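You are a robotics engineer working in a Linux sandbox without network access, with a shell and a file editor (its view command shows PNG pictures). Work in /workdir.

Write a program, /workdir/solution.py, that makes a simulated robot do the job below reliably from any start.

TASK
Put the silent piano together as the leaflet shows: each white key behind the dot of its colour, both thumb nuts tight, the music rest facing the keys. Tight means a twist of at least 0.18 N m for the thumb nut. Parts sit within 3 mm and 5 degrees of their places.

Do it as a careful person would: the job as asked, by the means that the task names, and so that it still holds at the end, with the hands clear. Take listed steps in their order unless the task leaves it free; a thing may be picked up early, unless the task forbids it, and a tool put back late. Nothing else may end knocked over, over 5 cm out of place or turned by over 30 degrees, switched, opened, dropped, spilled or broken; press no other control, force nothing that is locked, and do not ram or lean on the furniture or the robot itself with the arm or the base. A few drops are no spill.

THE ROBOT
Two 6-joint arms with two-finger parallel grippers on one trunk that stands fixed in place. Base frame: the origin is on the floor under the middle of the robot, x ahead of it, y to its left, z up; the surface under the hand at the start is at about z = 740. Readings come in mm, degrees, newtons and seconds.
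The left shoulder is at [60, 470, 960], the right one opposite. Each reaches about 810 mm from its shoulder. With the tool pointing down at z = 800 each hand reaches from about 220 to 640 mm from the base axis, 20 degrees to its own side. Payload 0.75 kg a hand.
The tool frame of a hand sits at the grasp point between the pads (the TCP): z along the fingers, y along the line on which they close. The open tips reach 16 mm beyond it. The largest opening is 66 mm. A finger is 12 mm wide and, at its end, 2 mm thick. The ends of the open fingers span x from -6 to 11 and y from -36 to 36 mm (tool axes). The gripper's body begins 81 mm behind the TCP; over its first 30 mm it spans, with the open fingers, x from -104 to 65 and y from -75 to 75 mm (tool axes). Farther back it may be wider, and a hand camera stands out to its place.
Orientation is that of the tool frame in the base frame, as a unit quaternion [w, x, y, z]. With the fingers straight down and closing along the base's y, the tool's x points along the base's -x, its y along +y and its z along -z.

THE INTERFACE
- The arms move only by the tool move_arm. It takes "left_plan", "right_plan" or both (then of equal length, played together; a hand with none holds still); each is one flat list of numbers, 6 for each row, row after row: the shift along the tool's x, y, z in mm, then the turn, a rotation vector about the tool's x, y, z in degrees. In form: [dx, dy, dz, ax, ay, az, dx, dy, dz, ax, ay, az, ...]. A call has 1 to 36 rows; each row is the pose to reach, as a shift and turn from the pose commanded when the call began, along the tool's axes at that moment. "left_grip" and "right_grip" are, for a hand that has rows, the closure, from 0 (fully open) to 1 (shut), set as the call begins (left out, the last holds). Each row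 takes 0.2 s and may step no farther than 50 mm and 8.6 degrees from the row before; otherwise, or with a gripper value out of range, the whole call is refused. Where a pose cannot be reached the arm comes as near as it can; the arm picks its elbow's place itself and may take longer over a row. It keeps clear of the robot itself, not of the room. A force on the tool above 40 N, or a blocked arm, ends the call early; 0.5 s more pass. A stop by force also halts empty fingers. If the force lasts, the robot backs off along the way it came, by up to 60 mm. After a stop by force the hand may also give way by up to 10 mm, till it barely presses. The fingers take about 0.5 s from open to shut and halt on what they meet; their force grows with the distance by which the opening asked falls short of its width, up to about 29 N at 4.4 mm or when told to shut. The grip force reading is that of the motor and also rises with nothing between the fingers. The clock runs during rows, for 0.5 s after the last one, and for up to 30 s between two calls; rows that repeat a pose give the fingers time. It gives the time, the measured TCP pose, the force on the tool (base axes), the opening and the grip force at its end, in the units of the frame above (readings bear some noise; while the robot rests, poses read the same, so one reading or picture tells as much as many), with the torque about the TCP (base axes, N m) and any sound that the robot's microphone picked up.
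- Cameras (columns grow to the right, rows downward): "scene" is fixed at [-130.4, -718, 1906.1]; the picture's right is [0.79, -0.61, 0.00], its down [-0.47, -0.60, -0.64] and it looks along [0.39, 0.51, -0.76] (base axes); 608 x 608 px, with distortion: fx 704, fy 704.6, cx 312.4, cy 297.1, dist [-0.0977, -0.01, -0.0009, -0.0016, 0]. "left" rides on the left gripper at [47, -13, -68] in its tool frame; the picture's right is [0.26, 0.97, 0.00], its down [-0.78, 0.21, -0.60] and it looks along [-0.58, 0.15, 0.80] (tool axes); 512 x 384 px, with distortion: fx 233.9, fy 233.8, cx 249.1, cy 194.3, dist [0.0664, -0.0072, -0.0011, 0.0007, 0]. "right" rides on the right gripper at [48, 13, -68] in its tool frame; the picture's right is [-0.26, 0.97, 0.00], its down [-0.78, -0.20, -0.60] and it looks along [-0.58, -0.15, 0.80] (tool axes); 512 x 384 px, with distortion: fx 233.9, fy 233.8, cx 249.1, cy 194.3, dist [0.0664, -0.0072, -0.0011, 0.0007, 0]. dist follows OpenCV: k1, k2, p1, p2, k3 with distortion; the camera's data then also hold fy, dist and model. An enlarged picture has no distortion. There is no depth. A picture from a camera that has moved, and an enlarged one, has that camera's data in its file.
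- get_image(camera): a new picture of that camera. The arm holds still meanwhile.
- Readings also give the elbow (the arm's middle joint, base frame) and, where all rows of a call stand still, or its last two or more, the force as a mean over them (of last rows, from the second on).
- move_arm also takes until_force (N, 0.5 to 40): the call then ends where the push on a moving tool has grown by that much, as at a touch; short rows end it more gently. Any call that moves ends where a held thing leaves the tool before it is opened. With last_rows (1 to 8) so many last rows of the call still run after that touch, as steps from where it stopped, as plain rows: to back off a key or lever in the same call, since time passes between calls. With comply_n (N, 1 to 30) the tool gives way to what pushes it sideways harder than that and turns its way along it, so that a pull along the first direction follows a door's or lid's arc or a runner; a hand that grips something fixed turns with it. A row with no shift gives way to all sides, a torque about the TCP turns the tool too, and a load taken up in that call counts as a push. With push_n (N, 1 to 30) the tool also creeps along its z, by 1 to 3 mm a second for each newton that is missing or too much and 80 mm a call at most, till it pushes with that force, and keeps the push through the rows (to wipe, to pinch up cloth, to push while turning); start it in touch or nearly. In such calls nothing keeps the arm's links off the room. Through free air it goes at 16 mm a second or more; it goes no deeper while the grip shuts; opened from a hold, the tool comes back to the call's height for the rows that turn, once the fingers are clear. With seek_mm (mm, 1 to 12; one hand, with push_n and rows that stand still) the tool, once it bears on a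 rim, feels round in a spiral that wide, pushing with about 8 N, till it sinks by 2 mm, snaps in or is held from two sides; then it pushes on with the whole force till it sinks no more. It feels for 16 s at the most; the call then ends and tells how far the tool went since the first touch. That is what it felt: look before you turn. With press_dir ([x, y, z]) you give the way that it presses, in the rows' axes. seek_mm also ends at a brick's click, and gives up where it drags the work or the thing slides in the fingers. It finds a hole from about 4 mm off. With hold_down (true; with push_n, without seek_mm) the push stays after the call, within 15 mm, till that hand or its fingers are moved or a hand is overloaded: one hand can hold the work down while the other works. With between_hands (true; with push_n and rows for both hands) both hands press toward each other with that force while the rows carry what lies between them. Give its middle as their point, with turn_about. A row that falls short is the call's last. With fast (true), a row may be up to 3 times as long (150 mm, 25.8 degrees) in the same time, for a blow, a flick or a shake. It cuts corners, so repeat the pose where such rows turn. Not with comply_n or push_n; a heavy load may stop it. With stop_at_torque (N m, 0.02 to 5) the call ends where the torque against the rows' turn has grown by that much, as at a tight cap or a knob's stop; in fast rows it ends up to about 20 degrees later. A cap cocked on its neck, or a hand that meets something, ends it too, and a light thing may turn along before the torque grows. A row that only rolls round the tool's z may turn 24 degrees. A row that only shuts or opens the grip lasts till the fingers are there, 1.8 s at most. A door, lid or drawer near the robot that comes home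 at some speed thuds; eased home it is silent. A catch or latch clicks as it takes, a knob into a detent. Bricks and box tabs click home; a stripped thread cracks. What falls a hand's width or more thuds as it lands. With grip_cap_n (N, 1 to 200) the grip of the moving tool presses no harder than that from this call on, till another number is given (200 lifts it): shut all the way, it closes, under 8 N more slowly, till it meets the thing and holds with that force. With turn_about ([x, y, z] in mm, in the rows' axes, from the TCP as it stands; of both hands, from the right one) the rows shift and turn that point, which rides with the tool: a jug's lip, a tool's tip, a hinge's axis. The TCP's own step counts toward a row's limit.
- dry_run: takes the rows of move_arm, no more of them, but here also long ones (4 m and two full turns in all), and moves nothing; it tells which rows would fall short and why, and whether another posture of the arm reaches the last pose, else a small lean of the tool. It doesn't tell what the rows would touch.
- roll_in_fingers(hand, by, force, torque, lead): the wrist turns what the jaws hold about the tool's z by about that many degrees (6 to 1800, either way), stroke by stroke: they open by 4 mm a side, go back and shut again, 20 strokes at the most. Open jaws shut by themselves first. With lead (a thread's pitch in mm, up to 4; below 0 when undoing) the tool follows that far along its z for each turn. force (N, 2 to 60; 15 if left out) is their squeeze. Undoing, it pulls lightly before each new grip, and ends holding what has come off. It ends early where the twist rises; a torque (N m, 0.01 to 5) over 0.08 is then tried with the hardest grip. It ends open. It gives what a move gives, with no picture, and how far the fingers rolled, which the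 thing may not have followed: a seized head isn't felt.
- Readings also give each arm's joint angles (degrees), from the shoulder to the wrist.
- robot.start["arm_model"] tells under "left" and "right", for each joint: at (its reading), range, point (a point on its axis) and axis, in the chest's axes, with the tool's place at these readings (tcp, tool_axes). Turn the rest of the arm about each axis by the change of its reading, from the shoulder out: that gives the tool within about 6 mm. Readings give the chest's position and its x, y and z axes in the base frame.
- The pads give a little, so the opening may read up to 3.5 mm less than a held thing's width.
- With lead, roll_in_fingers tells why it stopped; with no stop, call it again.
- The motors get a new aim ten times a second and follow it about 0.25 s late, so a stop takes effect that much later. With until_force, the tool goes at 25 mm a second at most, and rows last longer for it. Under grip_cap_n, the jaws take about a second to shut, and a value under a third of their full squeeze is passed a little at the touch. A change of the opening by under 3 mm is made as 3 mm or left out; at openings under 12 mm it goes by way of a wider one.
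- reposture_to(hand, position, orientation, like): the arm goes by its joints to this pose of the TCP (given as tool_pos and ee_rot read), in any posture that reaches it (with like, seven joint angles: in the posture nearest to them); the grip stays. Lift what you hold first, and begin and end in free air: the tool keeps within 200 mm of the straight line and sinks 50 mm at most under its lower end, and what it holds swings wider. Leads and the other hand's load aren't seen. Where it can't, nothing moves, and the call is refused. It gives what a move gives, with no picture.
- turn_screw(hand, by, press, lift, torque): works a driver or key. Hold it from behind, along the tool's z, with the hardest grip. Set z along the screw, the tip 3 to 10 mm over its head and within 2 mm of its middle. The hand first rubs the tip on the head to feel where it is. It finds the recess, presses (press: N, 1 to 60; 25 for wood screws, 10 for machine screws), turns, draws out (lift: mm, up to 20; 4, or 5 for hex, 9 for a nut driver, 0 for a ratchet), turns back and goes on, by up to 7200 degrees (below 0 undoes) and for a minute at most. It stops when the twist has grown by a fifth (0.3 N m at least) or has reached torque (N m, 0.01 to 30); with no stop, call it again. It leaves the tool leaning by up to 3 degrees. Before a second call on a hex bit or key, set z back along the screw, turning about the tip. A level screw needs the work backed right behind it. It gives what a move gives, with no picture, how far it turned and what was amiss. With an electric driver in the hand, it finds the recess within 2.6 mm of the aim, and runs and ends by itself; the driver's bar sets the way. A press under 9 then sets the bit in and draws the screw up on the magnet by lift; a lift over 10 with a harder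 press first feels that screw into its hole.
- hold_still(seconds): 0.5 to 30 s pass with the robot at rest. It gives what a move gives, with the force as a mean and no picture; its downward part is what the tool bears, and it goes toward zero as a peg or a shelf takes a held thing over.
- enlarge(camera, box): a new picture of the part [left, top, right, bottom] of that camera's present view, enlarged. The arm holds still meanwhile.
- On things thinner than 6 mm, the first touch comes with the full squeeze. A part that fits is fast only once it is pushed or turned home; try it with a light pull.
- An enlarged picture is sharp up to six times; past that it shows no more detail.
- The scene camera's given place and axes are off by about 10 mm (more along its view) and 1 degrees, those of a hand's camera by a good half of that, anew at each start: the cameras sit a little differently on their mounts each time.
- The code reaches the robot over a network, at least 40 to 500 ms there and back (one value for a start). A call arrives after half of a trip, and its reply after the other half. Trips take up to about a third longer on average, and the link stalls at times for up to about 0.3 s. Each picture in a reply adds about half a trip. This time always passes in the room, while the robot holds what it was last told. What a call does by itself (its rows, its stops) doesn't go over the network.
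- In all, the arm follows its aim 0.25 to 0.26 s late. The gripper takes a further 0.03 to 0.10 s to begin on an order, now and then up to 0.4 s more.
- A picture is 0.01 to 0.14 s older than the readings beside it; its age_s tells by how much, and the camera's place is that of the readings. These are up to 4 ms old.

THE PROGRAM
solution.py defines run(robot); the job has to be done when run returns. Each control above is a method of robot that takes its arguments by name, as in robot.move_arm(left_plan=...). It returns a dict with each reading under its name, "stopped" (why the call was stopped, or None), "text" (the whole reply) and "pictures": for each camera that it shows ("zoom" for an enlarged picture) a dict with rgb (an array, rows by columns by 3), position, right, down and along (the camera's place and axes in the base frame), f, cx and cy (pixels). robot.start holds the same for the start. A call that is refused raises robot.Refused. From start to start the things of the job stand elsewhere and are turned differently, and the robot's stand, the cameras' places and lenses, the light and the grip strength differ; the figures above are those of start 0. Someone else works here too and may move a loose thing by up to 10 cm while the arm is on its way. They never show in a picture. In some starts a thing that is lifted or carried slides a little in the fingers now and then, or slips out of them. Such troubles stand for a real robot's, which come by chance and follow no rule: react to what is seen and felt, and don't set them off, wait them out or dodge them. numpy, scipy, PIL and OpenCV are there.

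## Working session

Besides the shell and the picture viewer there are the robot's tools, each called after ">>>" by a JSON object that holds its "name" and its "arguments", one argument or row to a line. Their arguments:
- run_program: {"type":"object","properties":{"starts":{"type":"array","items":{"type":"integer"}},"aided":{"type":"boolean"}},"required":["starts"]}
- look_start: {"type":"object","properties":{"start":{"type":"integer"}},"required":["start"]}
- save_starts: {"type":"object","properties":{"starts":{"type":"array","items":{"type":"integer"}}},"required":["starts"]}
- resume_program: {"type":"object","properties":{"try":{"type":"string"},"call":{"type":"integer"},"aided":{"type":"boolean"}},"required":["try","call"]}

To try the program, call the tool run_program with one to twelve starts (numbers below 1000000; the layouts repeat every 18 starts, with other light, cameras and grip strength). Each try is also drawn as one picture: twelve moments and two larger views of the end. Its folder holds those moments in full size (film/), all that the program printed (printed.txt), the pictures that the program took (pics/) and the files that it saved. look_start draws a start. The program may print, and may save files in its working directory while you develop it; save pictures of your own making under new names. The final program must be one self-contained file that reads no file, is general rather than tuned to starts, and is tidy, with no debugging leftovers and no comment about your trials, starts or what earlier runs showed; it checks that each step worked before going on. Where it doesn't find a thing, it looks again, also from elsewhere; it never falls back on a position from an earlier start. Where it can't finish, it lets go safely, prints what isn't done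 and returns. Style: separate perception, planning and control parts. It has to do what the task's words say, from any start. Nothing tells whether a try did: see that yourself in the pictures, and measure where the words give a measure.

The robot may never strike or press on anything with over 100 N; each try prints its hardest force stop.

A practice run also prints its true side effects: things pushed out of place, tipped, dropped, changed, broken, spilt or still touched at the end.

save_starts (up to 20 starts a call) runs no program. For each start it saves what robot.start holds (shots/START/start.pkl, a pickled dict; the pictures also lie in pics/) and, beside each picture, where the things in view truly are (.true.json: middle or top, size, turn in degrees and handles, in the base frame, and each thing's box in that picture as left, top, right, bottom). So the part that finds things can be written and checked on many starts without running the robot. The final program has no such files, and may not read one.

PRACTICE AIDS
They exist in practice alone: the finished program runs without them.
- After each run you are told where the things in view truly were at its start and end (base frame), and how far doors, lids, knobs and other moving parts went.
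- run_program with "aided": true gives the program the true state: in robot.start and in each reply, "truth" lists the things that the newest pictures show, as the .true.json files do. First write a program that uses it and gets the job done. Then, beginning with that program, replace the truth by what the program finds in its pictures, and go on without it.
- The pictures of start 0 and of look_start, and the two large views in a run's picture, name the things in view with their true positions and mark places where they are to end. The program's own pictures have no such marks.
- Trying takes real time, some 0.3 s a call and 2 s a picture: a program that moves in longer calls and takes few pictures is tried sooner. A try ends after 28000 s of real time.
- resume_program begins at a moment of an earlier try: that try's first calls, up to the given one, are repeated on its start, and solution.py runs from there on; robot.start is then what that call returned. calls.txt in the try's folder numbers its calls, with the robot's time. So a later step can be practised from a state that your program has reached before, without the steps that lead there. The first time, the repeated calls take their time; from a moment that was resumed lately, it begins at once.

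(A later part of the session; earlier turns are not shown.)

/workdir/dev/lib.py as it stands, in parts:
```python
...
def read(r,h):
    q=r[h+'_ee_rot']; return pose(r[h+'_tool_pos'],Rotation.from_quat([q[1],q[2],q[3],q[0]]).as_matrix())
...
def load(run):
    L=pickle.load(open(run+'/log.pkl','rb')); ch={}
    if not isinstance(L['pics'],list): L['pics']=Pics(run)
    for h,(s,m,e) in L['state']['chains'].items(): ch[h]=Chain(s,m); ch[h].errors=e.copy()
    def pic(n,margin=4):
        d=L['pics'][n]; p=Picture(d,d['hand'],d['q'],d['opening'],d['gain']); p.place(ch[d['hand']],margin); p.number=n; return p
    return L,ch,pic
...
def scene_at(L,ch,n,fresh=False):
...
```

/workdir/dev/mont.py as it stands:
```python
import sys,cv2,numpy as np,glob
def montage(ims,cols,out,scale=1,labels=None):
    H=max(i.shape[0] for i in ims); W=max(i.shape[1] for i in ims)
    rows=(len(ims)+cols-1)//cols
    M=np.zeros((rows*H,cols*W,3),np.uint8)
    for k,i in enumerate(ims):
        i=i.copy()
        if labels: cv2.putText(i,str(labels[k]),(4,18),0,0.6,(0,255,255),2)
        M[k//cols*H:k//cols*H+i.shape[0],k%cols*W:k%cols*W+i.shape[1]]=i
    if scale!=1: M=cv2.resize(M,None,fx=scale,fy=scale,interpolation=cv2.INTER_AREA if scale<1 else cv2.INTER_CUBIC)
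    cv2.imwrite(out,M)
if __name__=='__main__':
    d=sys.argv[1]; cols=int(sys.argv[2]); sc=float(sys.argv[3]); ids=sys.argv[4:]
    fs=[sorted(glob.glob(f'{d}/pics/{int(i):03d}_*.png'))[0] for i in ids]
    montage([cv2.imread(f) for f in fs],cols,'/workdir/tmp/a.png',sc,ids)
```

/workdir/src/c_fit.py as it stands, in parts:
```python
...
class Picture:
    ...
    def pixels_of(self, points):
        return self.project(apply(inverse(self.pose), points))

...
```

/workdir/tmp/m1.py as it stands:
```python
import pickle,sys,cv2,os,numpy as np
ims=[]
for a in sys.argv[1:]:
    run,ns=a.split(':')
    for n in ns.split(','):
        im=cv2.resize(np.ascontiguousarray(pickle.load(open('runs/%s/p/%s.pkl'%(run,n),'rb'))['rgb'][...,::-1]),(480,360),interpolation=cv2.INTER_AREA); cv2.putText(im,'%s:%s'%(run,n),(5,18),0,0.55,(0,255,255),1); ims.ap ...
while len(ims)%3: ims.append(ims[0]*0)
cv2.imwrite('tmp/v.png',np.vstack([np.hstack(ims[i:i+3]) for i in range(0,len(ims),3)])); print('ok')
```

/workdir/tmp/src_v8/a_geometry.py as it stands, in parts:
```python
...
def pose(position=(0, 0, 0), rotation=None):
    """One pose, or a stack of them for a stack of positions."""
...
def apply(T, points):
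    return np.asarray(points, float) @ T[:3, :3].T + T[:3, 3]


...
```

```bash
cd /workdir && cat src/e_plan.py | sed -n 1,110p; cat tmp/mock.py | head -80; cat tmp/f4.py; cat dev/lib.py
```

```text
# ======================================================================
# Planning: clearances, routes and views
# ======================================================================

def underside(shape):
    """Points all over a shape's bounding box, leaving out its inside."""
    axes = [np.linspace(low, high, int((high - low) / 12) + 2) for low, high in zip(shape.low, shape.high)]
    points = grid(*axes)
    return points[np.isclose(np.abs(points - shape.middle), shape.extent).sum(1) >= 2]


class Relief:
    """The heights of everything on the table, to check clearances against."""

    ORIGIN, SIZE = np.array([100.0, -850.0]), (900, 1700)
    ARM_FOOT = ((125, 25.0), (80, 250.0))
    TRUNK_FRONT, TRUNK_HEIGHT = 178, 92.0

    def __init__(self, scene, without=(), reserved=()):
        self.table = scene.table
        heights = np.zeros(self.SIZE, np.float32)
        bodies = [(part.shape, T) for part, T in scene.obstacles() if part not in without]
        tops = [apply(T, solid.corners()) for shape, T in [*bodies, *reserved] for solid in shape.solids]
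        for corners in sorted(tops, key=lambda corners: corners[:, 2].max()):
            outline = cv2.convexHull(np.round(8 * (corners[:, 1::-1] - self.ORIGIN[::-1])).astype(np.int32))
            cv2.fillConvexPoly(heights, outline, float(corners[:, 2].max() - TABLE_Z), shift=3)
        for chain in scene.chains.values():
            for radius, height in self.ARM_FOOT:
                cv2.circle(heights, np.round(chain.shoulder[1::-1] - self.ORIGIN[::-1]).astype(int).tolist(), radius, height, -1)
        trunk = heights[:self.TRUNK_FRONT - int(self.ORIGIN[0])]
        trunk[:] = np.maximum(trunk, self.TRUNK_HEIGHT)
        if self.table is not None:
            heights = np.maximum(heights, cv2.resize(self.table.heights, self.SIZE[::-1]))
        self.near = cv2.dilate(heights, np.ones((5, 5), np.uint8))
        self.wide = cv2.dilate(heights, np.ones((15, 15), np.uint8))

    def cells(self, points):
        cells = np.clip(points[..., :2] - self.ORIGIN + 0.5, 0, np.array(self.SIZE) - 1).astype(int)
        return cells[..., 0], cells[..., 1]

    def draped(self, shape, near):
        """Batches of poses, around `near`, of a shape that rests on other things like a rod along its x."""
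        places = grid(*[np.arange(-135.0, 136, 3)] * 2)
        places = places[np.linalg.norm(places, axis=1) < 136] + near[:2, 3]
        rear, front = (np.linspace(0, end, 10)[1:] for end in (shape.low[0], shape.high[0]))
        for yaw in np.radians(yaw_of(near) + np.arange(-75, 76, 3)):
            along, across = np.array([[np.cos(yaw), np.sin(yaw), 0], [-np.sin(yaw), np.cos(yaw), 0]])
            behind, ahead = (self.wide[self.cells(places[:, None] + side[:, None] * along[:2])] for side in (rear, front))
            slopes = (ahead[:, None] - behind[..., None]) / (front - rear[:, None])
            heights = (behind[..., None] - slopes * rear[:, None]).reshape(len(places), -1)
            rows = np.nonzero((heights.max(1) > 1) & (heights.max(1) < 90))[0]
            chords = heights[rows].argmax(1)
            x = unit(along + slopes.reshape(len(places), -1)[rows, chords, None] * UP)
            yield pose(np.c_[places[rows], TABLE_Z + heights[rows, chords]], np.stack([x, across + 0 * x, np.cross(x, across)], -1))

    def room(self, poses, points, wide=True):
        """For each pose, how far the lowest of the points stays above what is under it."""
        world = points @ np.swapaxes(poses[..., :3, :3], -1, -2) + poses[..., None, :3, 3]
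        return (world[..., 2] - TABLE_Z - (self.wide if wide else self.near)[self.cells(world)]).min(-1)

    def hand_room(self, tools, opening):
        """Height to spare under a hand that works close to things."""
        ends, others = hand_points(round(opening))
        return np.minimum(self.room(tools, ends, wide=False), self.room(tools, others) - 5)


def straight(chain, start, goal, step=8.0):
    """Joint angles along the straight way between two tool poses."""
    distance, angle = gap(start, goal)
    count = int(max(distance / step, angle / 3)) + 1
    return chain.joints(np.stack([between(start, goal, k / count) for k in range(1, count + 1)]))


def swings(chain, start, goal):
    """Ways between two postures: first one that turns about the vertical, then the joints' own."""
    count = int(np.abs((goal - start) * (2, 2, 2, 1, 1, 1)).max() / 4) + 2
    fractions = np.linspace(0, 1, count + 1)[1:]
    A, B = chain.tool(start), chain.tool(goal)
    by_joints = goal[0] - start[0] - goal[5] + start[5]
    heading = by_joints + wrap(yaw_of(B @ turn("z", 90)) - yaw_of(A @ turn("z", 90)) - by_joints)
    wrists = [(T @ shift(z=-chain.HAND))[:3, 3] for T in (A, B)]
    ends = [pose(rotation=T[:3, :3]) for T in (A, turn("z", -heading) @ B)]
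    yield chain.joints(np.stack([pose(wrists[0] + f * (wrists[1] - wrists[0])) @ turn("z", f * heading)
                                 @ between(*ends, f) @ shift(z=chain.HAND) for f in fractions]))
    yield start + fractions[:, None] * (goal - start)


def route(chain, relief, start, goal, opening, load=None):
    """A free way from one posture to another: up, across as low as will do, and down.

    `load` is the held part, which has to stay over the table. Returns the joint angles, or None.
    """
    points = np.concatenate(hand_points(round(opening)))
    if load is not None:
        points = np.concatenate([points, apply(load.in_hand, underside(load.shape))])
    ends = [chain.tool(start), chain.tool(goal)]

    def across(a, b):
        for way in swings(chain, a, b):
            if chain.slack(way).min() > -2 and np.abs(np.diff(way, axis=0)).max() < 30:
                tools = np.stack([chain.tool(q) for q in way])
                if relief.room(tools, points).min() > 12 and (load is None or over_table(tools)):
                    return way

    def over_table(tools):
        inland = relief.table.from_edge((tools @ load.in_hand @ np.r_[load.shape.middle, 1])[:, :3])
        return inland.min() >= min(inland[0], inland[-1], 50) - 8

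import sys; ARGS=sys.argv[1:]; __name__='lib'
exec(open('/workdir/tmp/b1.py').read())
START=pickle.load(open('runs/016_start3/log.pkl','rb'))['start']
class Mock:
    class Refused(Exception): pass
    def __init__(s):
        s.start=START; s.cmd={}; s.width={h:66.0 for h in HANDS}; s.q={}; s.t=0; s.n=0
    def reply(s,stopped=None):
        r={'stopped':stopped,'clock':s.t}
        for h,a in s.job.arms.items():
            q=s.q.get(h,a.q); T=a.nominal.tool(q); x,y,z,w=Rotation.from_matrix(T[:3,:3]).as_quat()
            r.update({h+'_ee_rot':[w,x,y,z],h+'_tool_pos':T[:3,3],h+'_joint angles':np.insert(a.signs*q,2,0),h+'_grip_width':s.width[h],h+'_moment':[0,0,s.torque(h)]})
        return r
    def torque(s,h):
        sc=s.job.screwing; return 0.4*(sc is not None and sc.height<0.3 and s.width[h]<26)
    def reposture_to(s,hand,position,orientation,like): return s.reply()
    def move_arm(s,**k):
        h=[h for h in HANDS if h+'_plan' in k][0]; a=s.job.arms[h]; rows=np.reshape(k[h+'_plan'],(-1,6)); assert np.isfinite(rows).all() and len(rows)<=36
        s.t+=0.2*len(rows)+0.7; s.n+=1; s.q[h]=a.wanted.copy()
        if h+'_grip' in k: s.width[h]=max(66*(1-k[h+'_grip']),s.inside-1 if k[h+'_grip']==1 else 0)
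        return s.reply('torque' if 'stop_at_torque' in k and s.torque(h) else None)
    def hold_still(s,**k): return s.reply()
def go(k):
    m=Mock(); job=Job(m); m.job=job; sc=cached(sorted(glob.glob('cache/*.pkl'))[k])
    for h,a in job.arms.items(): a.chain.mount,a.chain.errors,a.chain.shoulder=sc.chains[h].mount,sc.chains[h].errors,sc.chains[h].shoulder; sc.chains[h]=a.chain
    job.scene=sc; job.home=level(sc.bed.pose)
    Arm.picture=lambda s: namedtuple('P','hand q')(s.hand,s.q)
    Scene.follow_bed=Scene.confirm=lambda *a: None
    def mh(s,pic,p): p.pose=s.chains[pic.hand].tool(pic.q)@p.in_hand
    Scene.measure_hold=mh; Scene.above_seat=lambda *a: 0.0; Scene.height_on_stud=lambda s,pic,n,h: h
    Rig.search=lambda *a,**k: None
    def close_on(s,arm,part,grasp): m.inside=grasp.width; print('  close',part.name,arm.hand,grasp.tilt,'t=%d'%m.t); return _co(s,arm,part,grasp)
    Job.close_on=close_on
    def rec(s): import traceback; print('  RECOVER',traceback.format_exc().split('\n')[-2]); return _rec(s)
    Job.recover=rec
    for kind in('nut','rest'): job.fit_all(kind); print(k,kind,'done t=%d calls %d'%(m.t,m.n),(sc.bed.pose-job.home)[:2,3], 'stroke',job.screwing.stroke)
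    job.withdraw()
_co=Job.close_on; _rec=Job.recover
for k in ARGS: go(int(k))
exec(open('/workdir/dev/lib.py').read())
import re,resource
ims=[]
for a in sys.argv[1:]:
    s,n,*nm=a.split(':'); n=int(n); run='runs/'+(s if '_' in s else '015_start'+s); L,ch,pic=load(run); sc=scene_at(L,ch,n); p=pic(n); sc.hints=[]
    P=[q for q in sc.missing() if q.last_pose is not None and (not nm or q.kind==nm[0])][0]; t=time.time(); F=[]
    cf=Scene.close_fit
    def spy(s,*a): f=cf(s,*a); F.append(f); return f
    Scene.close_fit=spy; sc.find_again(p,P); Scene.close_fit=cf; found=P.pose; P.pose=None; news=p.news(sc.bodies())
    print(a,P.name,'%.1fs'%(time.time()-t),'FOUND %s %s'%(found[:3,3].round(),found[2,:3].round(1)) if found is not None else 'hint' if sc.hints else 'none')
    F.sort(key=lambda f:-f.merit())
    for f in F[:int(os.environ.get('K',1))]:
        lie=P.nearest_lie(f.pose[2,:3]); T=f.pose@inverse(lie.pose); inside=apply(T,lie.template.points[lie.template.materials!=TABLE]-5*UP)
        ov=max(shape.contains(apply(inverse(at),inside),0).mean() for shape,at in sc.bodies()); sh,ag=lie.template.support(news,T)
        print('   ',f.count,'%.2f'%f.share,f.pinned,'ov %.2f'%ov,'news %.2f'%ag,'raw %.2f'%lie.template.support(p,T)[1],sh,f.pose[:3,3].round(),f.pose[2,:3].round(1))
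    T=found if found is not None else F[0].pose if F else P.last_pose
    im=overlay(p,[(P.shape,T)]+[b for b in sc.bodies()][:0],2); c=np.clip(2*p.pixels_of(apply(T,P.shape.middle)),(256,192),(768,576)).astype(int); im=im[c[1]-192:c[1]+192,c[0]-256:c[0]+256].copy(); cv2.putText(im,a,(5,18),0,0.55,(0,255,255),1); ims.append(im)
while len(ims)%3: ims.append(ims[0]*0)
cv2.imwrite('tmp/v.png',np.vstack([np.hstack(ims[i:i+3]) for i in range(0,len(ims),3)])); print('mem',resource.getrusage(0).ru_maxrss//1024)
import os; os.environ["OMP_NUM_THREADS"]=os.environ["OPENBLAS_NUM_THREADS"]="1"
import sys,json,glob,pickle,time; sys.path.insert(0,'/workdir/dev')
for f in sorted(glob.glob('/workdir/src/*.py')): exec(compile(open(f).read(),f,'exec'))
from mont import montage
np.set_printoptions(precision=2,suppress=True,linewidth=200)
def camT(p): return pose(p['position'],orthonormal(np.array([p['right'],p['down'],p['along']]).T))
def read(r,h):
    q=r[h+'_ee_rot']; return pose(r[h+'_tool_pos'],Rotation.from_quat([q[1],q[2],q[3],q[0]]).as_matrix())
def overlay(pic,bodies,sc=1,reach=1.5):
    im=cv2.resize(np.clip(pic.rgb,0,255).astype(np.uint8)[...,::-1],None,fx=sc,fy=sc,interpolation=cv2.INTER_CUBIC)
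    for k,(shape,T) in enumerate(bodies):
        e=Edges(pic,shape,T,bodies[:k]+bodies[k+1:])
        if not len(e.ids): continue
        e.search(T,reach*max(1,pic.f/400)); uv=pic.pixels_of(apply(T,e.points)); m=np.full(len(uv),9.); m[e.found]=np.abs(e.misses(T)[0])/e.slack[e.found]
        for q,mm,f in zip(uv,m,e.found): cv2.circle(im,tuple(np.round((q+.5)*sc-.5).astype(int).tolist()),1,(0,255,0) if mm<.7 else (0,255,255) if f else (0,0,255),-1)
    return im
class Pics:
    def __init__(s,run):
        os.makedirs(run+'/p',exist_ok=True)
        for f in glob.glob(run+'/p_*.pkl'): os.rename(f,f.replace('/p_','/p/'))
        s.run=run; s.ids=sorted(int(os.path.basename(f)[:-4]) for f in glob.glob(run+'/p/*.pkl')); s.n=len(s.ids)
    def __len__(s): return s.n
    def __getitem__(s,n): return pickle.load(open('%s/p/%d.pkl'%(s.run,n),'rb'))
def load(run):
    L=pickle.load(open(run+'/log.pkl','rb')); ch={}
    if not isinstance(L['pics'],list): L['pics']=Pics(run)
    for h,(s,m,e) in L['state']['chains'].items(): ch[h]=Chain(s,m); ch[h].errors=e.copy()
    def pic(n,margin=4):
        d=L['pics'][n]; p=Picture(d,d['hand'],d['q'],d['opening'],d['gain']); p.place(ch[d['hand']],margin); p.number=n; return p
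    return L,ch,pic
def tri(obs):
    A=np.zeros((3,3)); b=np.zeros(3); R=[]
    for p,uv in obs:
        d=unit(p.rays(np.array(uv,float))); M=np.eye(3)-np.outer(d,d); A+=M; b+=M@p.pose[:3,3]; R.append((M,p.pose[:3,3]))
    X=np.linalg.solve(A,b); return X,max(np.linalg.norm(M@(X-o)) for M,o in R)
def ortho(p,T,z,xr,yr,res=0.2):
    xs,ys=np.arange(*xr,res),np.arange(*yr,res)[::-1]; P=np.stack([*np.meshgrid(xs,ys),np.full((len(ys),len(xs)),z)],-1)
    uv=p.pixels_of(apply(T,P)).astype(np.float32); return cv2.remap(np.clip(p.rgb,0,255).astype(np.uint8)[...,::-1],uv[...,0],uv[...,1],cv2.INTER_CUBIC)
def wire(p,bodies,sc=1,im=None):
    im=cv2.resize(np.clip(p.rgb,0,255).astype(np.uint8)[...,::-1],None,fx=sc,fy=sc,interpolation=cv2.INTER_CUBIC) if im is None else im
    for shape,T in bodies:
        for q in p.pixels_of(apply(T,shape.points)):
            if np.abs(q).max()<3000: cv2.circle(im,tuple(np.round((q+.5)*sc-.5).astype(int).tolist()),0,(0,255,0),-1)
    return im
_SC=[]; _BED={}
def scene_at(L,ch,n,fresh=False):
    if not _SC or fresh: _SC[:]=[Scene(ch)]
    sc=_SC[0]; sc.chains=ch; rows=L['pics'][n]['parts'] if n is not None else L['state']['parts']
    for p,(nm,T,holder,in_hand,seat,grasp,*last) in zip(sc.parts,rows):
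        p.pose,p.last_pose,p.holder,p.in_hand,p.grasp=T,last[0] if last else T,holder,in_hand,None if grasp is None or grasp>=len(p.grasps) else p.grasps[grasp]
        p.seat=None if seat is None else sc.seats[seat]
    key=tuple(r[4] for r in rows)
    if key not in _BED: sc.join(sc.bed,None); _BED[key]=(sc.bed.shape,sc.bed.template)
    sc.bed.shape,sc.bed.template=_BED[key]
    if L['state']['table'] is not None: t=sc.table=TableMap.__new__(TableMap); t.inland,t.heights=L['state']['table']
    return sc
```

```bash
cd /workdir && python3 tmp/m1.py 017_start35:158,160,162,164,166,170 2>&1 | tail -3; tail -60 runs/017_start35/notes.txt | cut -c1-200 | head -70
```

```text
ok
[898 1902]   grip 0.0 -> 25.0
[899 1903]   feel 0.09 0.02
[900 1904]   feel 0.41 0.32
[901 1905]   feel 0.36 0.35
[901 1905]   twist taken 0.35
[902 1906]   grip 45.5 -> 45.8
[903 1908] SEATED thumb nut
[905 1915]   find_again thumb nut pic 257 None 0/0.00 14/0.88 0/0.00 0/0.00 0/0.00 3/0.11 0/0.00
[905 1915] look right pic 257 doubt 0.40 missing ['thumb']
[907 1925]   find_again thumb nut pic 258 None 4/0.18 0/0.00 0/0.00 0/0.00 0/0.00
[907 1925] look right pic 258 doubt 0.40 missing ['thumb']
[910 1935]   find_again thumb nut pic 259 None 0/0.00 0/0.00 0/0.00
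[910 1935] look left pic 259 doubt 0.42 missing ['thumb']
[914 1948]   find_again thumb nut pic 260 None 0/0.00 0/0.00 0/0.00 0/0.00 0/0.00 0/0.00 0/0.00
[914 1948] look right pic 260 doubt 0.40 missing ['thumb']
[917 1958]   find_again thumb nut pic 261 None 0/0.00 0/0.00 0/0.00
[917 1958] look left pic 261 doubt 0.42 missing ['thumb']
[920 1965]   find_again thumb nut pic 262 None 0/0.00 0/0.00 0/0.00 0/0.00 0/0.00
[920 1965] look right pic 262 doubt 0.40 missing ['thumb']
[923 1974]   find_again thumb nut pic 263 None 0/0.00 0/0.00 0/0.00
[923 1974] look left pic 263 doubt 0.42 missing ['thumb']
[926 1983]   find_again thumb nut pic 264 None 0/0.00 0/0.00 0/0.00 0/0.00 0/0.00 0/0.00 0/0.00
[926 1983] look right pic 264 doubt 0.40 missing ['thumb']
[928 1991]   find_again thumb nut pic 265 None 4/0.17 0/0.00 0/0.00 0/0.00 0/0.00 0/0.00 0/0.00
[928 1991] look right pic 265 doubt 0.40 missing ['thumb']
[930 2003] Traceback (most recent call last):
  File "solution.py", line 2765, in run
    try: main(job)
         ~~~~^^^^^
  File "solution.py", line 2813, in main
    try: job.fit_all(kind); print('%s %.0f' % (kind, LOG['clock']), end='; ')
         ~~~~~~~~~~~^^^^^^
  File "solution.py", line 2659, in fit_all
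    self.step(self.unseated(kind))
    ~~~~~~~~~^^^^^^^^^^^^^^^^^^^^^
  File "solution.py", line 2737, in g
    try: r = f(self, *a, **k)
             ~^^^^^^^^^^^^^^^
  File "solution.py", line 2625, in step
    self.search()
    ~~~~~~~~~~~^^
  File "solution.py", line 2165, in search
    self.unseen *= scene.still_open(self.look_from(*self.best_view(points, interest, self.used)), self.CELLS)
                                    ~~~~~~~~~~~~~~^^^^^^^^^^^^^^^^^^^^^^^^^^^^^^^^^^^^^^^^^^^^^^
  File "solution.py", line 2737, in g
    try: r = f(self, *a, **k)
             ~^^^^^^^^^^^^^^^
  File "solution.py", line 2085, in look_from
    picture = self.lenses[arm.hand] = arm.picture()
                                      ~~~~~~~~~~~^^
  File "solution.py", line 2721, in picture
    p = _picture(self, *a, **k); p.number = LOG['pics'] - 1
  File "solution.py", line 1922, in picture
    data = self.robot.enlarge(camera=self.hand, box=self.WHOLE_PICTURE)["pictures"]["zoom"]
           ~~~~~~~~~~~~~~~~~~^^^^^^^^^^^^^^^^^^^^^^^^^^^^^^^^^^^^^^^^^^
  File "solution.py", line 2710, in f
    if LOG.get('clock', 0) > CAP[0]: raise TimeoutError('cap')
                                     ^^^^^^^^^^^^^^^^^^^^^^^^^
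TimeoutError: cap
```

View /workdir/tmp/v.png

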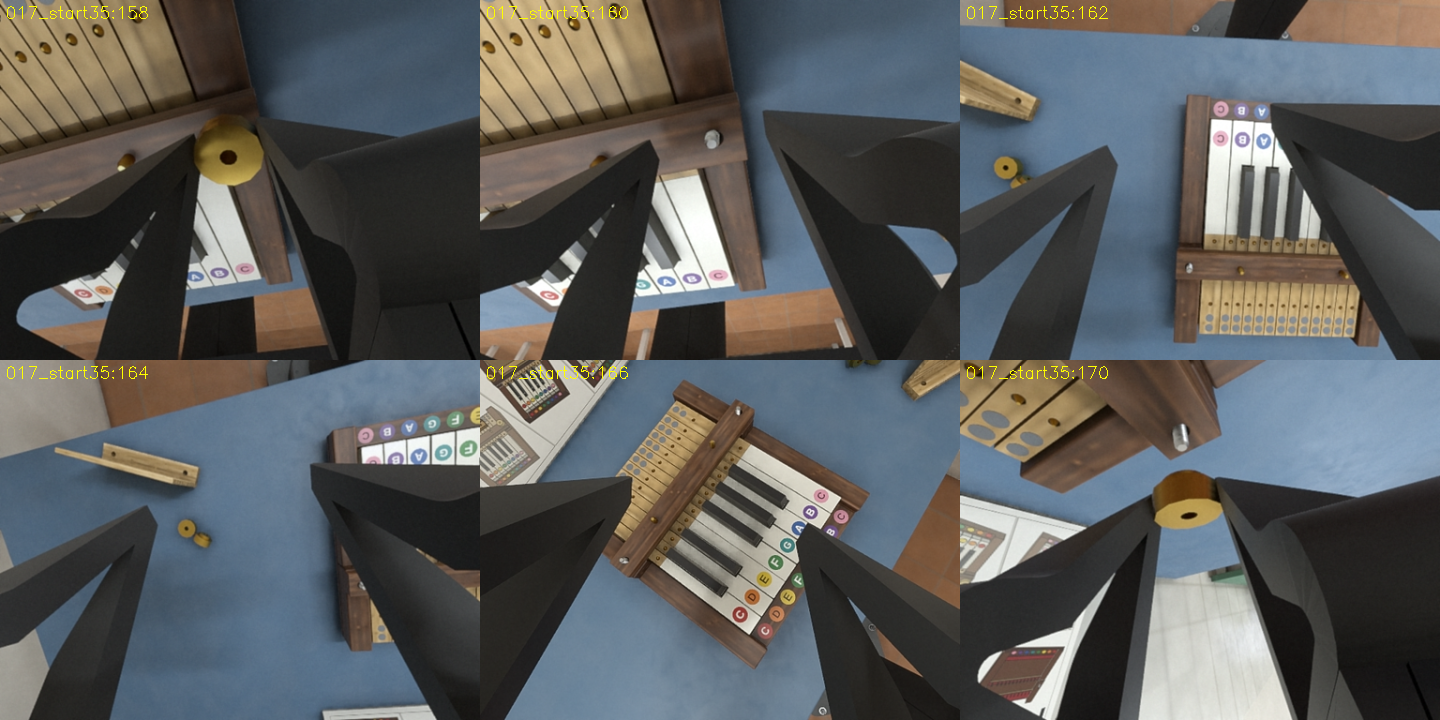

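```bash
cd /workdir && K=3 python3 tmp/f4.py 017_start35:162 017_start35:164 017_start35:163 2>&1 | tail -20; grep -n "pic 16[0-9]" runs/017_start35/notes.txt | cut -c1-200; sed -n 1,374p src/c_fit.py | sed -n 95,215p
```

```text
017_start35:162 thumb nut 2.0s none
    5 0.24 False ov 0.00 news -0.99 raw -0.99 [1.] [ 534. -209.  802.] [0. 0. 1.]
    4 0.19 False ov 0.00 news -0.99 raw -0.99 [1.] [ 534. -209.  803.] [0. 0. 1.]
    3 0.15 False ov 0.00 news -0.99 raw -0.99 [1.] [ 534. -209.  798.] [0. 0. 1.]
017_start35:164 thumb nut 1.7s none
    9 0.90 False ov 0.00 news 0.68 raw 0.68 [1.] [ 447. -395.  753.] [ 0. -1. -0.]
    11 0.61 True ov 0.00 news 0.24 raw 0.24 [1.] [ 452. -399.  740.] [ 0. -0.  1.]
    0 0.00 False ov 1.00 news 0.24 raw 0.85 [1.] [ 433. -421.  740.] [ 0. -0.  1.]
017_start35:163 thumb nut 2.5s none
    4 0.20 False ov 0.00 news -1.00 raw -1.00 [1.] [ 535. -208.  801.] [-0. -0.  1.]
    4 0.20 False ov 0.00 news -1.00 raw -1.00 [1.] [ 535. -208.  803.] [-0.  0.  1.]
    2 0.10 False ov 0.00 news -1.00 raw -1.00 [1.] [ 535. -208.  797.] [-0.  0.  1.]
mem 210
491:[518 1172]   bed pic 160 [-0.13 -0.41 -0.07 -0.    0.04 -0.29] 202/0.48 201/0.47
492:[518 1172]   on_stud pic 160 None thought 6.5 [-0.  -0.   6.5] 5/0.16
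497:[523 1180]   bed pic 161 [ 0.06  0.58  0.27  0.15 -0.06  0.06] 274/0.69
498:[523 1180]   on_stud pic 161 None thought 6.5 [0.   0.01 6.5 ] 2/0.07
501:[525 1188]   find_again thumb nut pic 162 None 0/0.00 0/0.00 0/0.00 0/0.00 2/0.10 5/0.24 4/0.15
502:[525 1188] look right pic 162 doubt 0.40 missing ['thumb']
503:[527 1195]   find_again thumb nut pic 163 None 0/0.00 0/0.00 0/0.00 0/0.00 2/0.10 4/0.20 4/0.20
504:[527 1195] look right pic 163 doubt 0.40 missing ['thumb']
505:[529 1201]   find_again thumb nut pic 164 None 11/0.61 0/0.00 0/0.00 0/0.00 0/0.00 0/0.00 0/0.00
506:[529 1201] look right pic 164 doubt 0.40 missing ['thumb']
507:[532 1210]   find_again thumb nut pic 165 None 0/0.00 0/0.00 0/0.00 0/0.00 0/0.00 0/0.00 0/0.00
508:[532 1210] look left pic 165 doubt 0.42 missing ['thumb']
509:[534 1216]   find_again thumb nut pic 166 None 0/0.00 0/0.00 0/0.00 0/0.00 4/0.12 0/0.00 0/0.00
510:[534 1216] look left pic 166 doubt 0.42 missing ['thumb']
511:[536 1225]   find_again thumb nut pic 167 None 0/0.00 0/0.00 0/0.00
512:[536 1225] look left pic 167 doubt 0.42 missing ['thumb']
514:[539 1233]   confirm thumb nut pic 168 [-0.12 -0.51  0.04 -0.   -0.01 -0.  ] 50/1.00
518:[544 1242]   hold pic 169 [-0.1  -0.17  0.31 -0.17  0.12  0.  ] 36/1.00

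    def cells(self, pixels):
        """Row and column of the nearest pixel in the picture."""
        return (np.clip(pixels[..., 1] + 0.5, 0, self.height - 1).astype(np.intp),
                np.clip(pixels[..., 0] + 0.5, 0, self.width - 1).astype(np.intp))

    def shows(self, pixels, border=2):
        v, u = self.cells(pixels)
        return (u >= border) & (v >= border) & (u < self.width - border) & (v < self.height - border) & ~self.blind[v, u]

    def sample(self, pixels):
        pixels = pixels.astype(np.float32)
        return cv2.remap(self.smooth, pixels[..., 0], pixels[..., 1], cv2.INTER_LINEAR, borderMode=cv2.BORDER_REPLICATE)


def cast(bodies, origin, directions):
    """First hit of rays on (shape, pose) bodies: depth, material, upward part of the normal, body."""
    count = len(directions)
    depth, material = np.full(count, np.inf), np.full(count, TABLE)
    upward, owner = np.ones(count), np.full(count, -1)
    for index, (shape, T) in enumerate(bodies):
        o, d = apply(inverse(T), origin), directions @ T[:3, :3]
        near, far = slabs(o - shape.middle, d.T, shape.extent)
        rays = np.nonzero((near.max(0) < far.min(0)) & (far.min(0) > 0) & (near.max(0) < depth))[0]
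        d = d[rays].T
        for solid in shape.solids if len(rays) else ():
            so, sd = apply(solid.from_part, o), solid.from_part[:3, :3] @ d
            near, far = slabs(so, sd, solid.half)
            if solid.round:
                a, b = np.maximum((sd[:2] ** 2).sum(0), 1e-18), so[:2] @ sd[:2]
                root = np.sqrt(np.maximum(b * b - a * (so[:2] @ so[:2] - solid.half[0] ** 2), 0))
                near[:2], far[:2] = (-b - root) / a, (-b + root) / a
            enter = near.max(0)
            hit = np.nonzero((enter < far.min(0)) & (enter > 0) & (enter < depth[rays]))[0]
            if len(hit):
                face, which = near[:, hit].argmax(0), rays[hit]
                depth[which], material[which], owner[which] = enter[hit], solid.material, index
                upward[which] = (T[2, :3] @ solid.frame[:3, :3])[face] * -np.sign(sd[face, hit])
    return depth, material, upward, owner


def slabs(origin, directions, half):
    """Where rays enter and leave the three slabs of a box."""
    inverted = 1 / np.where(np.abs(directions) < 1e-9, 1e-9, directions)
    a, b = (-half - origin)[:, None] * inverted, (half - origin)[:, None] * inverted
    return np.minimum(a, b), np.maximum(a, b)


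class Template:
    """Spots on top of a shape and on the table around it, each with the material it should show."""

    COUNT = 240

    def __init__(self, shape):
        step = np.clip(shape.extent[:2].min() / 50, 1.0, 2.5)
        xs, ys = (np.arange(shape.low[i] - 12, shape.high[i] + 12, step) for i in (0, 1))
        plan, sky = grid(xs, ys), 1e4
        depth, material, _, _ = cast([(shape, np.eye(4))], sky * UP, np.c_[plan / sky, -np.ones(len(plan))])
        height = np.where(material == TABLE, 0.6 * min(shape.high[2], 15.0), sky - depth)
        labels, rng = material.reshape(len(xs), len(ys)), np.random.default_rng(0)
        tops = np.float32(height * (material != UNKNOWN)).reshape(labels.shape)
        in_the_open = cv2.dilate(tops, np.ones((2 * round(7 / step) + 1,) * 2, np.uint8)).ravel() < height + 8
        pools = {}
        for kind in range(BRASS + 1):
            inside = cv2.distanceTransform((labels == kind).astype(np.uint8), cv2.DIST_L2, 3).ravel() * step
            pool = np.nonzero((inside > 6) & (inside < 10) if kind == TABLE else (inside > 3) & in_the_open)[0]
            if len(pool) * step ** 2 > 40:
                pools[kind] = pool
        self.materials = np.resize(list(pools), self.COUNT).astype(np.int32)
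        wall = (height > 80) & (material == WOOD)
        if wall.any():
            pools[WOOD] = np.r_[pools[WOOD], np.repeat(np.nonzero(wall)[0], 8)]
        chosen = np.array([rng.choice(pools[kind]) for kind in self.materials])
        levels = height[chosen] * np.where(wall[chosen], rng.uniform(0.1, 0.95, self.COUNT), 1.0)
        self.points = np.c_[plan[chosen], levels].astype(np.float32)
        self.around_origin = [kind for kind, pool in pools.items() if np.linalg.norm(plan[pool], axis=1).min() < 22]
        if wall.any():
            beside = (self.materials == TABLE) & (np.arange(self.COUNT) % 4 > 1)
            self.points[beside] = self.around_wall(plan[wall], height[wall].max(), rng.uniform(0, np.pi, beside.sum()))
            self.around_origin = [WOOD]
        self.step = np.clip(shape.extent[:2].min() / 4, 3.0, 8.0)
        pitch = 3 if shape.extent.max() > 30 else 15 if np.ptp(shape.extent[:2]) > 1 else 360
        self.turns = np.stack([turn("z", yaw) for yaw in range(0, 360, pitch)])

    @staticmethod
    def around_wall(footprint, top, angles):
        """Spots just outside an upright wall's outline, in its plane: the wall hides none of them."""
        x, z = np.cos(angles) * (np.ptp(footprint[:, 0]) / 2 + 9), np.sin(angles) * (top + 9)
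        stretch = 1 / np.maximum(np.abs(np.cos(angles)), np.sin(angles))
        return np.c_[x * stretch, 0 * x, z * stretch] + np.r_[footprint.mean(0), 0]

    def score(self, picture, poses, count=COUNT):
        """How well the first `count` spots agree with the picture, for each pose."""
        lens = np.c_[[picture.f, 0, 0], [0, picture.f, 0], np.r_[picture.centre + 0.5, 1]] @ inverse(picture.pose)[:3]
        spots = np.c_[self.points[:count], np.ones(count, np.float32)].T
        u, v, depth = np.tensordot(lens, poses, (1, -2)).astype(np.float32) @ spots
        scale = 1 / np.maximum(depth, 1)
        rows = np.clip(v * scale, 0, picture.height - 1).astype(np.int32) + picture.height * self.materials[:count]
        return picture.odds().take(rows * picture.width + np.clip(u * scale, 0, picture.width - 1).astype(np.int32)).mean(-1)

    def support(self, picture, T):
        """For each of the shape's own materials, the share of its spots in view and how well they agree."""
        pixels = picture.pixels_of(apply(T, self.points))
        shown, odds = picture.shows(pixels), picture.odds()[(self.materials, *picture.cells(pixels))]
        groups = [self.materials == kind for kind in set(self.materials) - {TABLE}]
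        return (np.array([shown[group].mean() for group in groups]),
                min((odds[shown & group].mean() for group in groups if (shown & group).sum() > 9), default=0.0))

    def polish(self, picture, T, spread, rounds=7):
        """Climb to the best pose within `spread` by sampling ever closer around the best samples."""
        rng, mean, scatter = np.random.default_rng(0), np.zeros(6), 1.5 * spread
        stiffness = np.linalg.inv(spread + 1e-6 * np.eye(6))
        for _ in range(rounds):
            moves = rng.multivariate_normal(mean, scatter, 300, check_valid="ignore")
            scores = self.score(picture, T @ from_vector(moves)) - 0.002 * ((moves @ stiffness) * moves).sum(1)
            best = moves[np.argsort(-scores)[:30]]
            mean, scatter = best.mean(0), np.cov(best.T) + 0.1 * scatter
        return T @ from_vector(mean)

    def on_table(self, picture, wanted):
        """Batches of all poses on the table, at places for which `wanted` holds and that show the right colours."""
```

View /workdir/tmp/v.png

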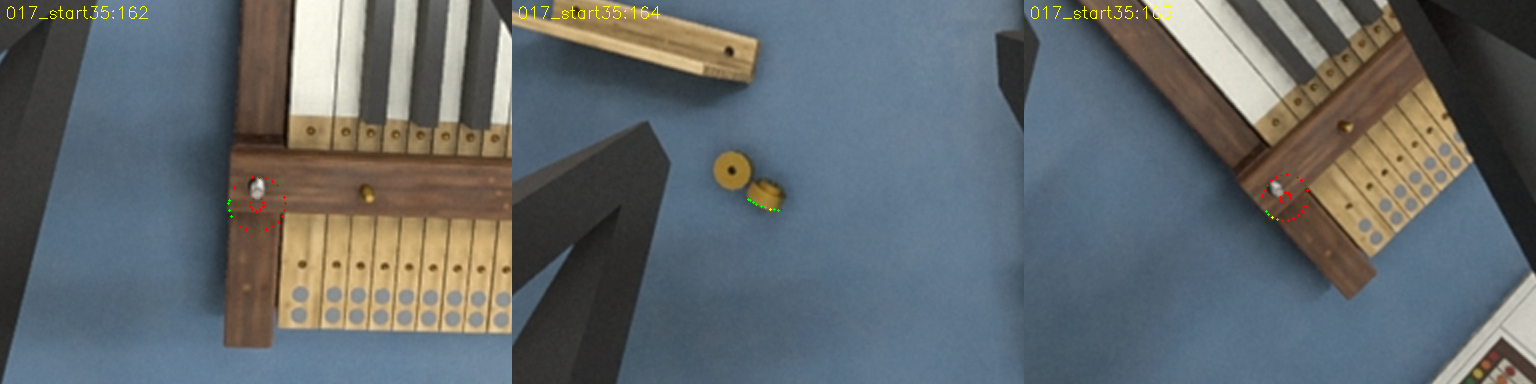

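```bash
cd /workdir && for r in runs/01[4-7]_*; do echo -n "$r: "; grep -h "^real" $r/printed.txt | tr '\n' ' '; tail -3 $r/calls.txt | head -1 | cut -c1-60; done | tail -42; cat dev/e9.py dev/e10.py; cat tmp/m1.py
```

```text
runs/014_start11: real 5247 cpu 166 pics 207 657 1471.0 s move_arm
runs/014_start2: real 14647 cpu 1058 pics 586 1509 4870.8 s enlarge
runs/014_start3: 276 688.0 s enlarge
runs/014_start4: real 7279 cpu 138 pics 230 821 1423.3 s move_arm
runs/014_start5: real 11166 cpu 883 pics 487 1209 3633.8 s move_arm
runs/014_start6: 65 175.4 s enlarge
runs/014_start7: real 8688 cpu 180 pics 248 857 2076.0 s enlarge
runs/014_start8: 146 331.8 s move_arm
runs/014_start9: real 7223 cpu 183 pics 245 800 1814.3 s move_arm
runs/015_start0: real 240 cpu 25 pics 9 mem 188 27 75.3 s move_arm
runs/015_start1: real 511 cpu 48 pics 17 mem 390 60 162.5 s move_arm
runs/015_start11: real 410 cpu 55 pics 16 mem 228 53 141.8 s move_arm
runs/015_start2: real 1325 cpu 173 pics 39 mem 226 120 438.8 s move_arm
runs/015_start3: real 206 cpu 32 pics 9 mem 181 26 63.9 s move_arm
runs/015_start4: real 298 cpu 42 pics 12 mem 596 43 91.5 s move_arm
runs/015_start5: real 792 cpu 79 pics 34 mem 952 107 268.0 s move_arm
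runs/015_start7: real 1049 cpu 129 pics 28 mem 818 101 352.1 s enlarge
runs/015_start9: real 611 cpu 42 pics 23 mem 205 78 210.1 s move_arm
runs/016_start0: 850 1800.7 s enlarge
runs/016_start10: 712 1196.8 s enlarge
runs/016_start12: 753 1327.3 s move_arm
runs/016_start13: 897 1531.9 s move_arm
runs/016_start14: 696 1266.2 s move_arm
runs/016_start15: 892 1486.8 s move_arm
runs/016_start16: 733 1423.8 s enlarge
runs/016_start17: real 5250 cpu 187 pics 207 mem 248 653 1263.4 s move_arm
runs/016_start3: 475 882.9 s move_arm
runs/016_start6: 828 1409.0 s move_arm
runs/016_start8: 857 1438.2 s move_arm
runs/016_start9: 789 1698.7 s move_arm
runs/017_start18: 814 1564.2 s enlarge
runs/017_start19: 775 1522.5 s move_arm
runs/017_start20: 760 1449.3 s enlarge
runs/017_start21: 783 1472.7 s enlarge
runs/017_start22: 689 1270.9 s enlarge
runs/017_start23: real 6038 cpu 362 pics 286 mem 271 891 1998.7 s move_arm
runs/017_start25: 862 1789.0 s enlarge
runs/017_start27: 691 1382.1 s enlarge
runs/017_start28: 701 1375.0 s move_arm
runs/017_start29: 1019 1889.9 s enlarge
runs/017_start34: 652 1234.4 s enlarge
runs/017_start35: real 7647 cpu 237 pics 266 mem 245 928 1991.1 s enlarge
def main(job):
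    job.survey(); LOG['surveyed'] = state(job); note('SURVEYED', [(p.name[:3], None if p.pose is None else p.pose[:2, 3].round().tolist()) for p in job.scene.parts]); print('survey %.0f' % LOG['clock'], end='; ')
    for kind in STEPS:
        try: job.fit_all(kind); print('%s %.0f' % (kind, LOG['clock']), end='; ')
        except (Trouble, job.robot.Refused) as e:
            out = '%s FAILED (%d left) %s %.0f' % (kind, len(job.unseated(kind)), e, LOG['clock']); note(out); print(out, end='; ')
            if kind in ('rail',) or job.scene.held(): break
    job.withdraw()
def drop(job, part, mode, rng):
    sc = job.scene; planner = Planner(sc)
    giver = min((g for g in planner.givers(part) if g.grasp.exact), key=lambda g: g.cost)
    job.fetch(Pick(part, giver.hand, giver.grasp, 0, None)); arm = job.arms[part.holder]; relief = Relief(sc); axes = part.lies[0].pose
    for _ in range(600):
        if mode == 'bed': T = shift(*(sc.bed.pose[:2, 3] + rng.uniform(-150, 150, 2)), TABLE_Z) @ turn('z', rng.uniform(0, 360)) @ axes
        else: T = shift(*rng.uniform(-25, 25, 2)) @ part.last_pose @ inverse(axes) @ turn('z', rng.uniform(-10, 10)) @ turn('x', mode * (1 if part.kind == 'rest' else rng.choice([-1, 1]))) @ axes
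        pts = np.concatenate([apply(inverse(part.in_hand), np.concatenate(hand_points(40))), underside(part.shape)])
        T = raised(T, 20 - relief.room(T, pts)); tool = T @ inverse(part.in_hand)
        if np.isfinite(strain(arm.chain, tool)) and sc.table.from_edge(apply(T, part.shape.middle)) > 70 and T[2, 3] < TABLE_Z + 100: break
    else: raise Trouble('no drop pose')
    job.travel(arm, arm.chain.joints(tool)); note('DROP', part.name, mode, T[:3, 3])
    part.pose = arm.tool() @ part.in_hand; part.lose(); arm.grip(50.0); arm.rise(25.0)
def put_right(job, part):
    sc = job.scene; seen = []
    for k in range(7):
        try:
            if part.pose is None: job.search(most=5)
            if part.pose is None: return 'not found %s' % seen
            if sc.held() is None:
                seen.append((round(part.pose[2, 3] - TABLE_Z), round(lean_of(part.pose))))
                if all(p.flat() for p in sc.parts if p.loose()): return 'ok %s' % seen
                job.take_up([])
            while sc.held(): job.deliver(sc.held(), False)
        except Trouble as e:
            note('TROUBLE', e); seen.append(str(e)[-28:])
            with suppress(Trouble): job.recover()
    return 'FAILED %s' % seen
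def main(job):
    surveyed(job); sc = job.scene; rng = np.random.default_rng(int(abs(job.robot.start['pictures']['scene']['position'][0]) * 10))
    pick = lambda kind: (lambda ps: ps[rng.integers(len(ps))])([p for p in sc.parts if p.kind == kind and p.pose is not None])
    trials = [('black', 50), [('white', 'bed'), ('black', 'bed'), ('rail', 'bed')][rng.integers(3)], [('white', 62), ('rest', -30), ('rail', 65), ('nut', 'bed')][rng.integers(4)]]
    for kind, mode in trials:
        if LOG.get('clock', 0) > 420 or sc.held(): break
        part = pick(kind)
        try: drop(job, part, mode, rng)
        except Trouble as e:
            print(kind, mode, 'no drop', e)
            with suppress(Trouble): job.recover()
        t = LOG['clock']; r = put_right(job, part); print(part.name, mode, r, '%.0f s' % (LOG['clock'] - t)); note('RESULT', r)
    job.withdraw()
import pickle,sys,cv2,os,numpy as np
ims=[]
for a in sys.argv[1:]:
    run,ns=a.split(':')
    for n in ns.split(','):
        im=cv2.resize(np.ascontiguousarray(pickle.load(open('runs/%s/p/%s.pkl'%(run,n),'rb'))['rgb'][...,::-1]),(480,360),interpolation=cv2.INTER_AREA); cv2.putText(im,'%s:%s'%(run,n),(5,18),0,0.55,(0,255,255),1); ims.append(im)
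while len(ims)%3: ims.append(ims[0]*0)
cv2.imwrite('tmp/v.png',np.vstack([np.hstack(ims[i:i+3]) for i in range(0,len(ims),3)])); print('ok')
```

```bash
cd /workdir && cat > tmp/z1.py <<'E'
exec(open('/workdir/dev/lib.py').read())
L,ch,pic=load('runs/017_start35'); ims=[]
for n,P,w in ((164,(445,-400,750),30),(162,(445,-400,750),30),(158,None,70),(170,None,70),(168,None,70),(169,None,70)):
    p=pic(n); sc=scene_at(L,ch,n); 
    if P is None:
        nut=[q for q in sc.parts if q.kind=='nut' and q.pose is not None]; nut=min(nut,key=lambda q:np.linalg.norm(q.pose[:3,3]-p.pose[:3,3])); P=apply(nut.pose,(0,0,7))
    c=np.round(p.pixels_of(np.array(P,float))).astype(int); im=np.clip(p.rgb,0,255).astype(np.uint8)[...,::-1]
    im=np.pad(im,((100,100),(100,100),(0,0)))[c[1]+100-w:c[1]+100+w,c[0]+100-w:c[0]+100+w]
    ims.append(cv2.resize(im,(420,420),interpolation=cv2.INTER_CUBIC))
cv2.imwrite('tmp/v.png',np.vstack([np.hstack(ims[:3]),np.hstack(ims[3:])]))
E
python3 tmp/z1.py
```

```text
(no output)
```

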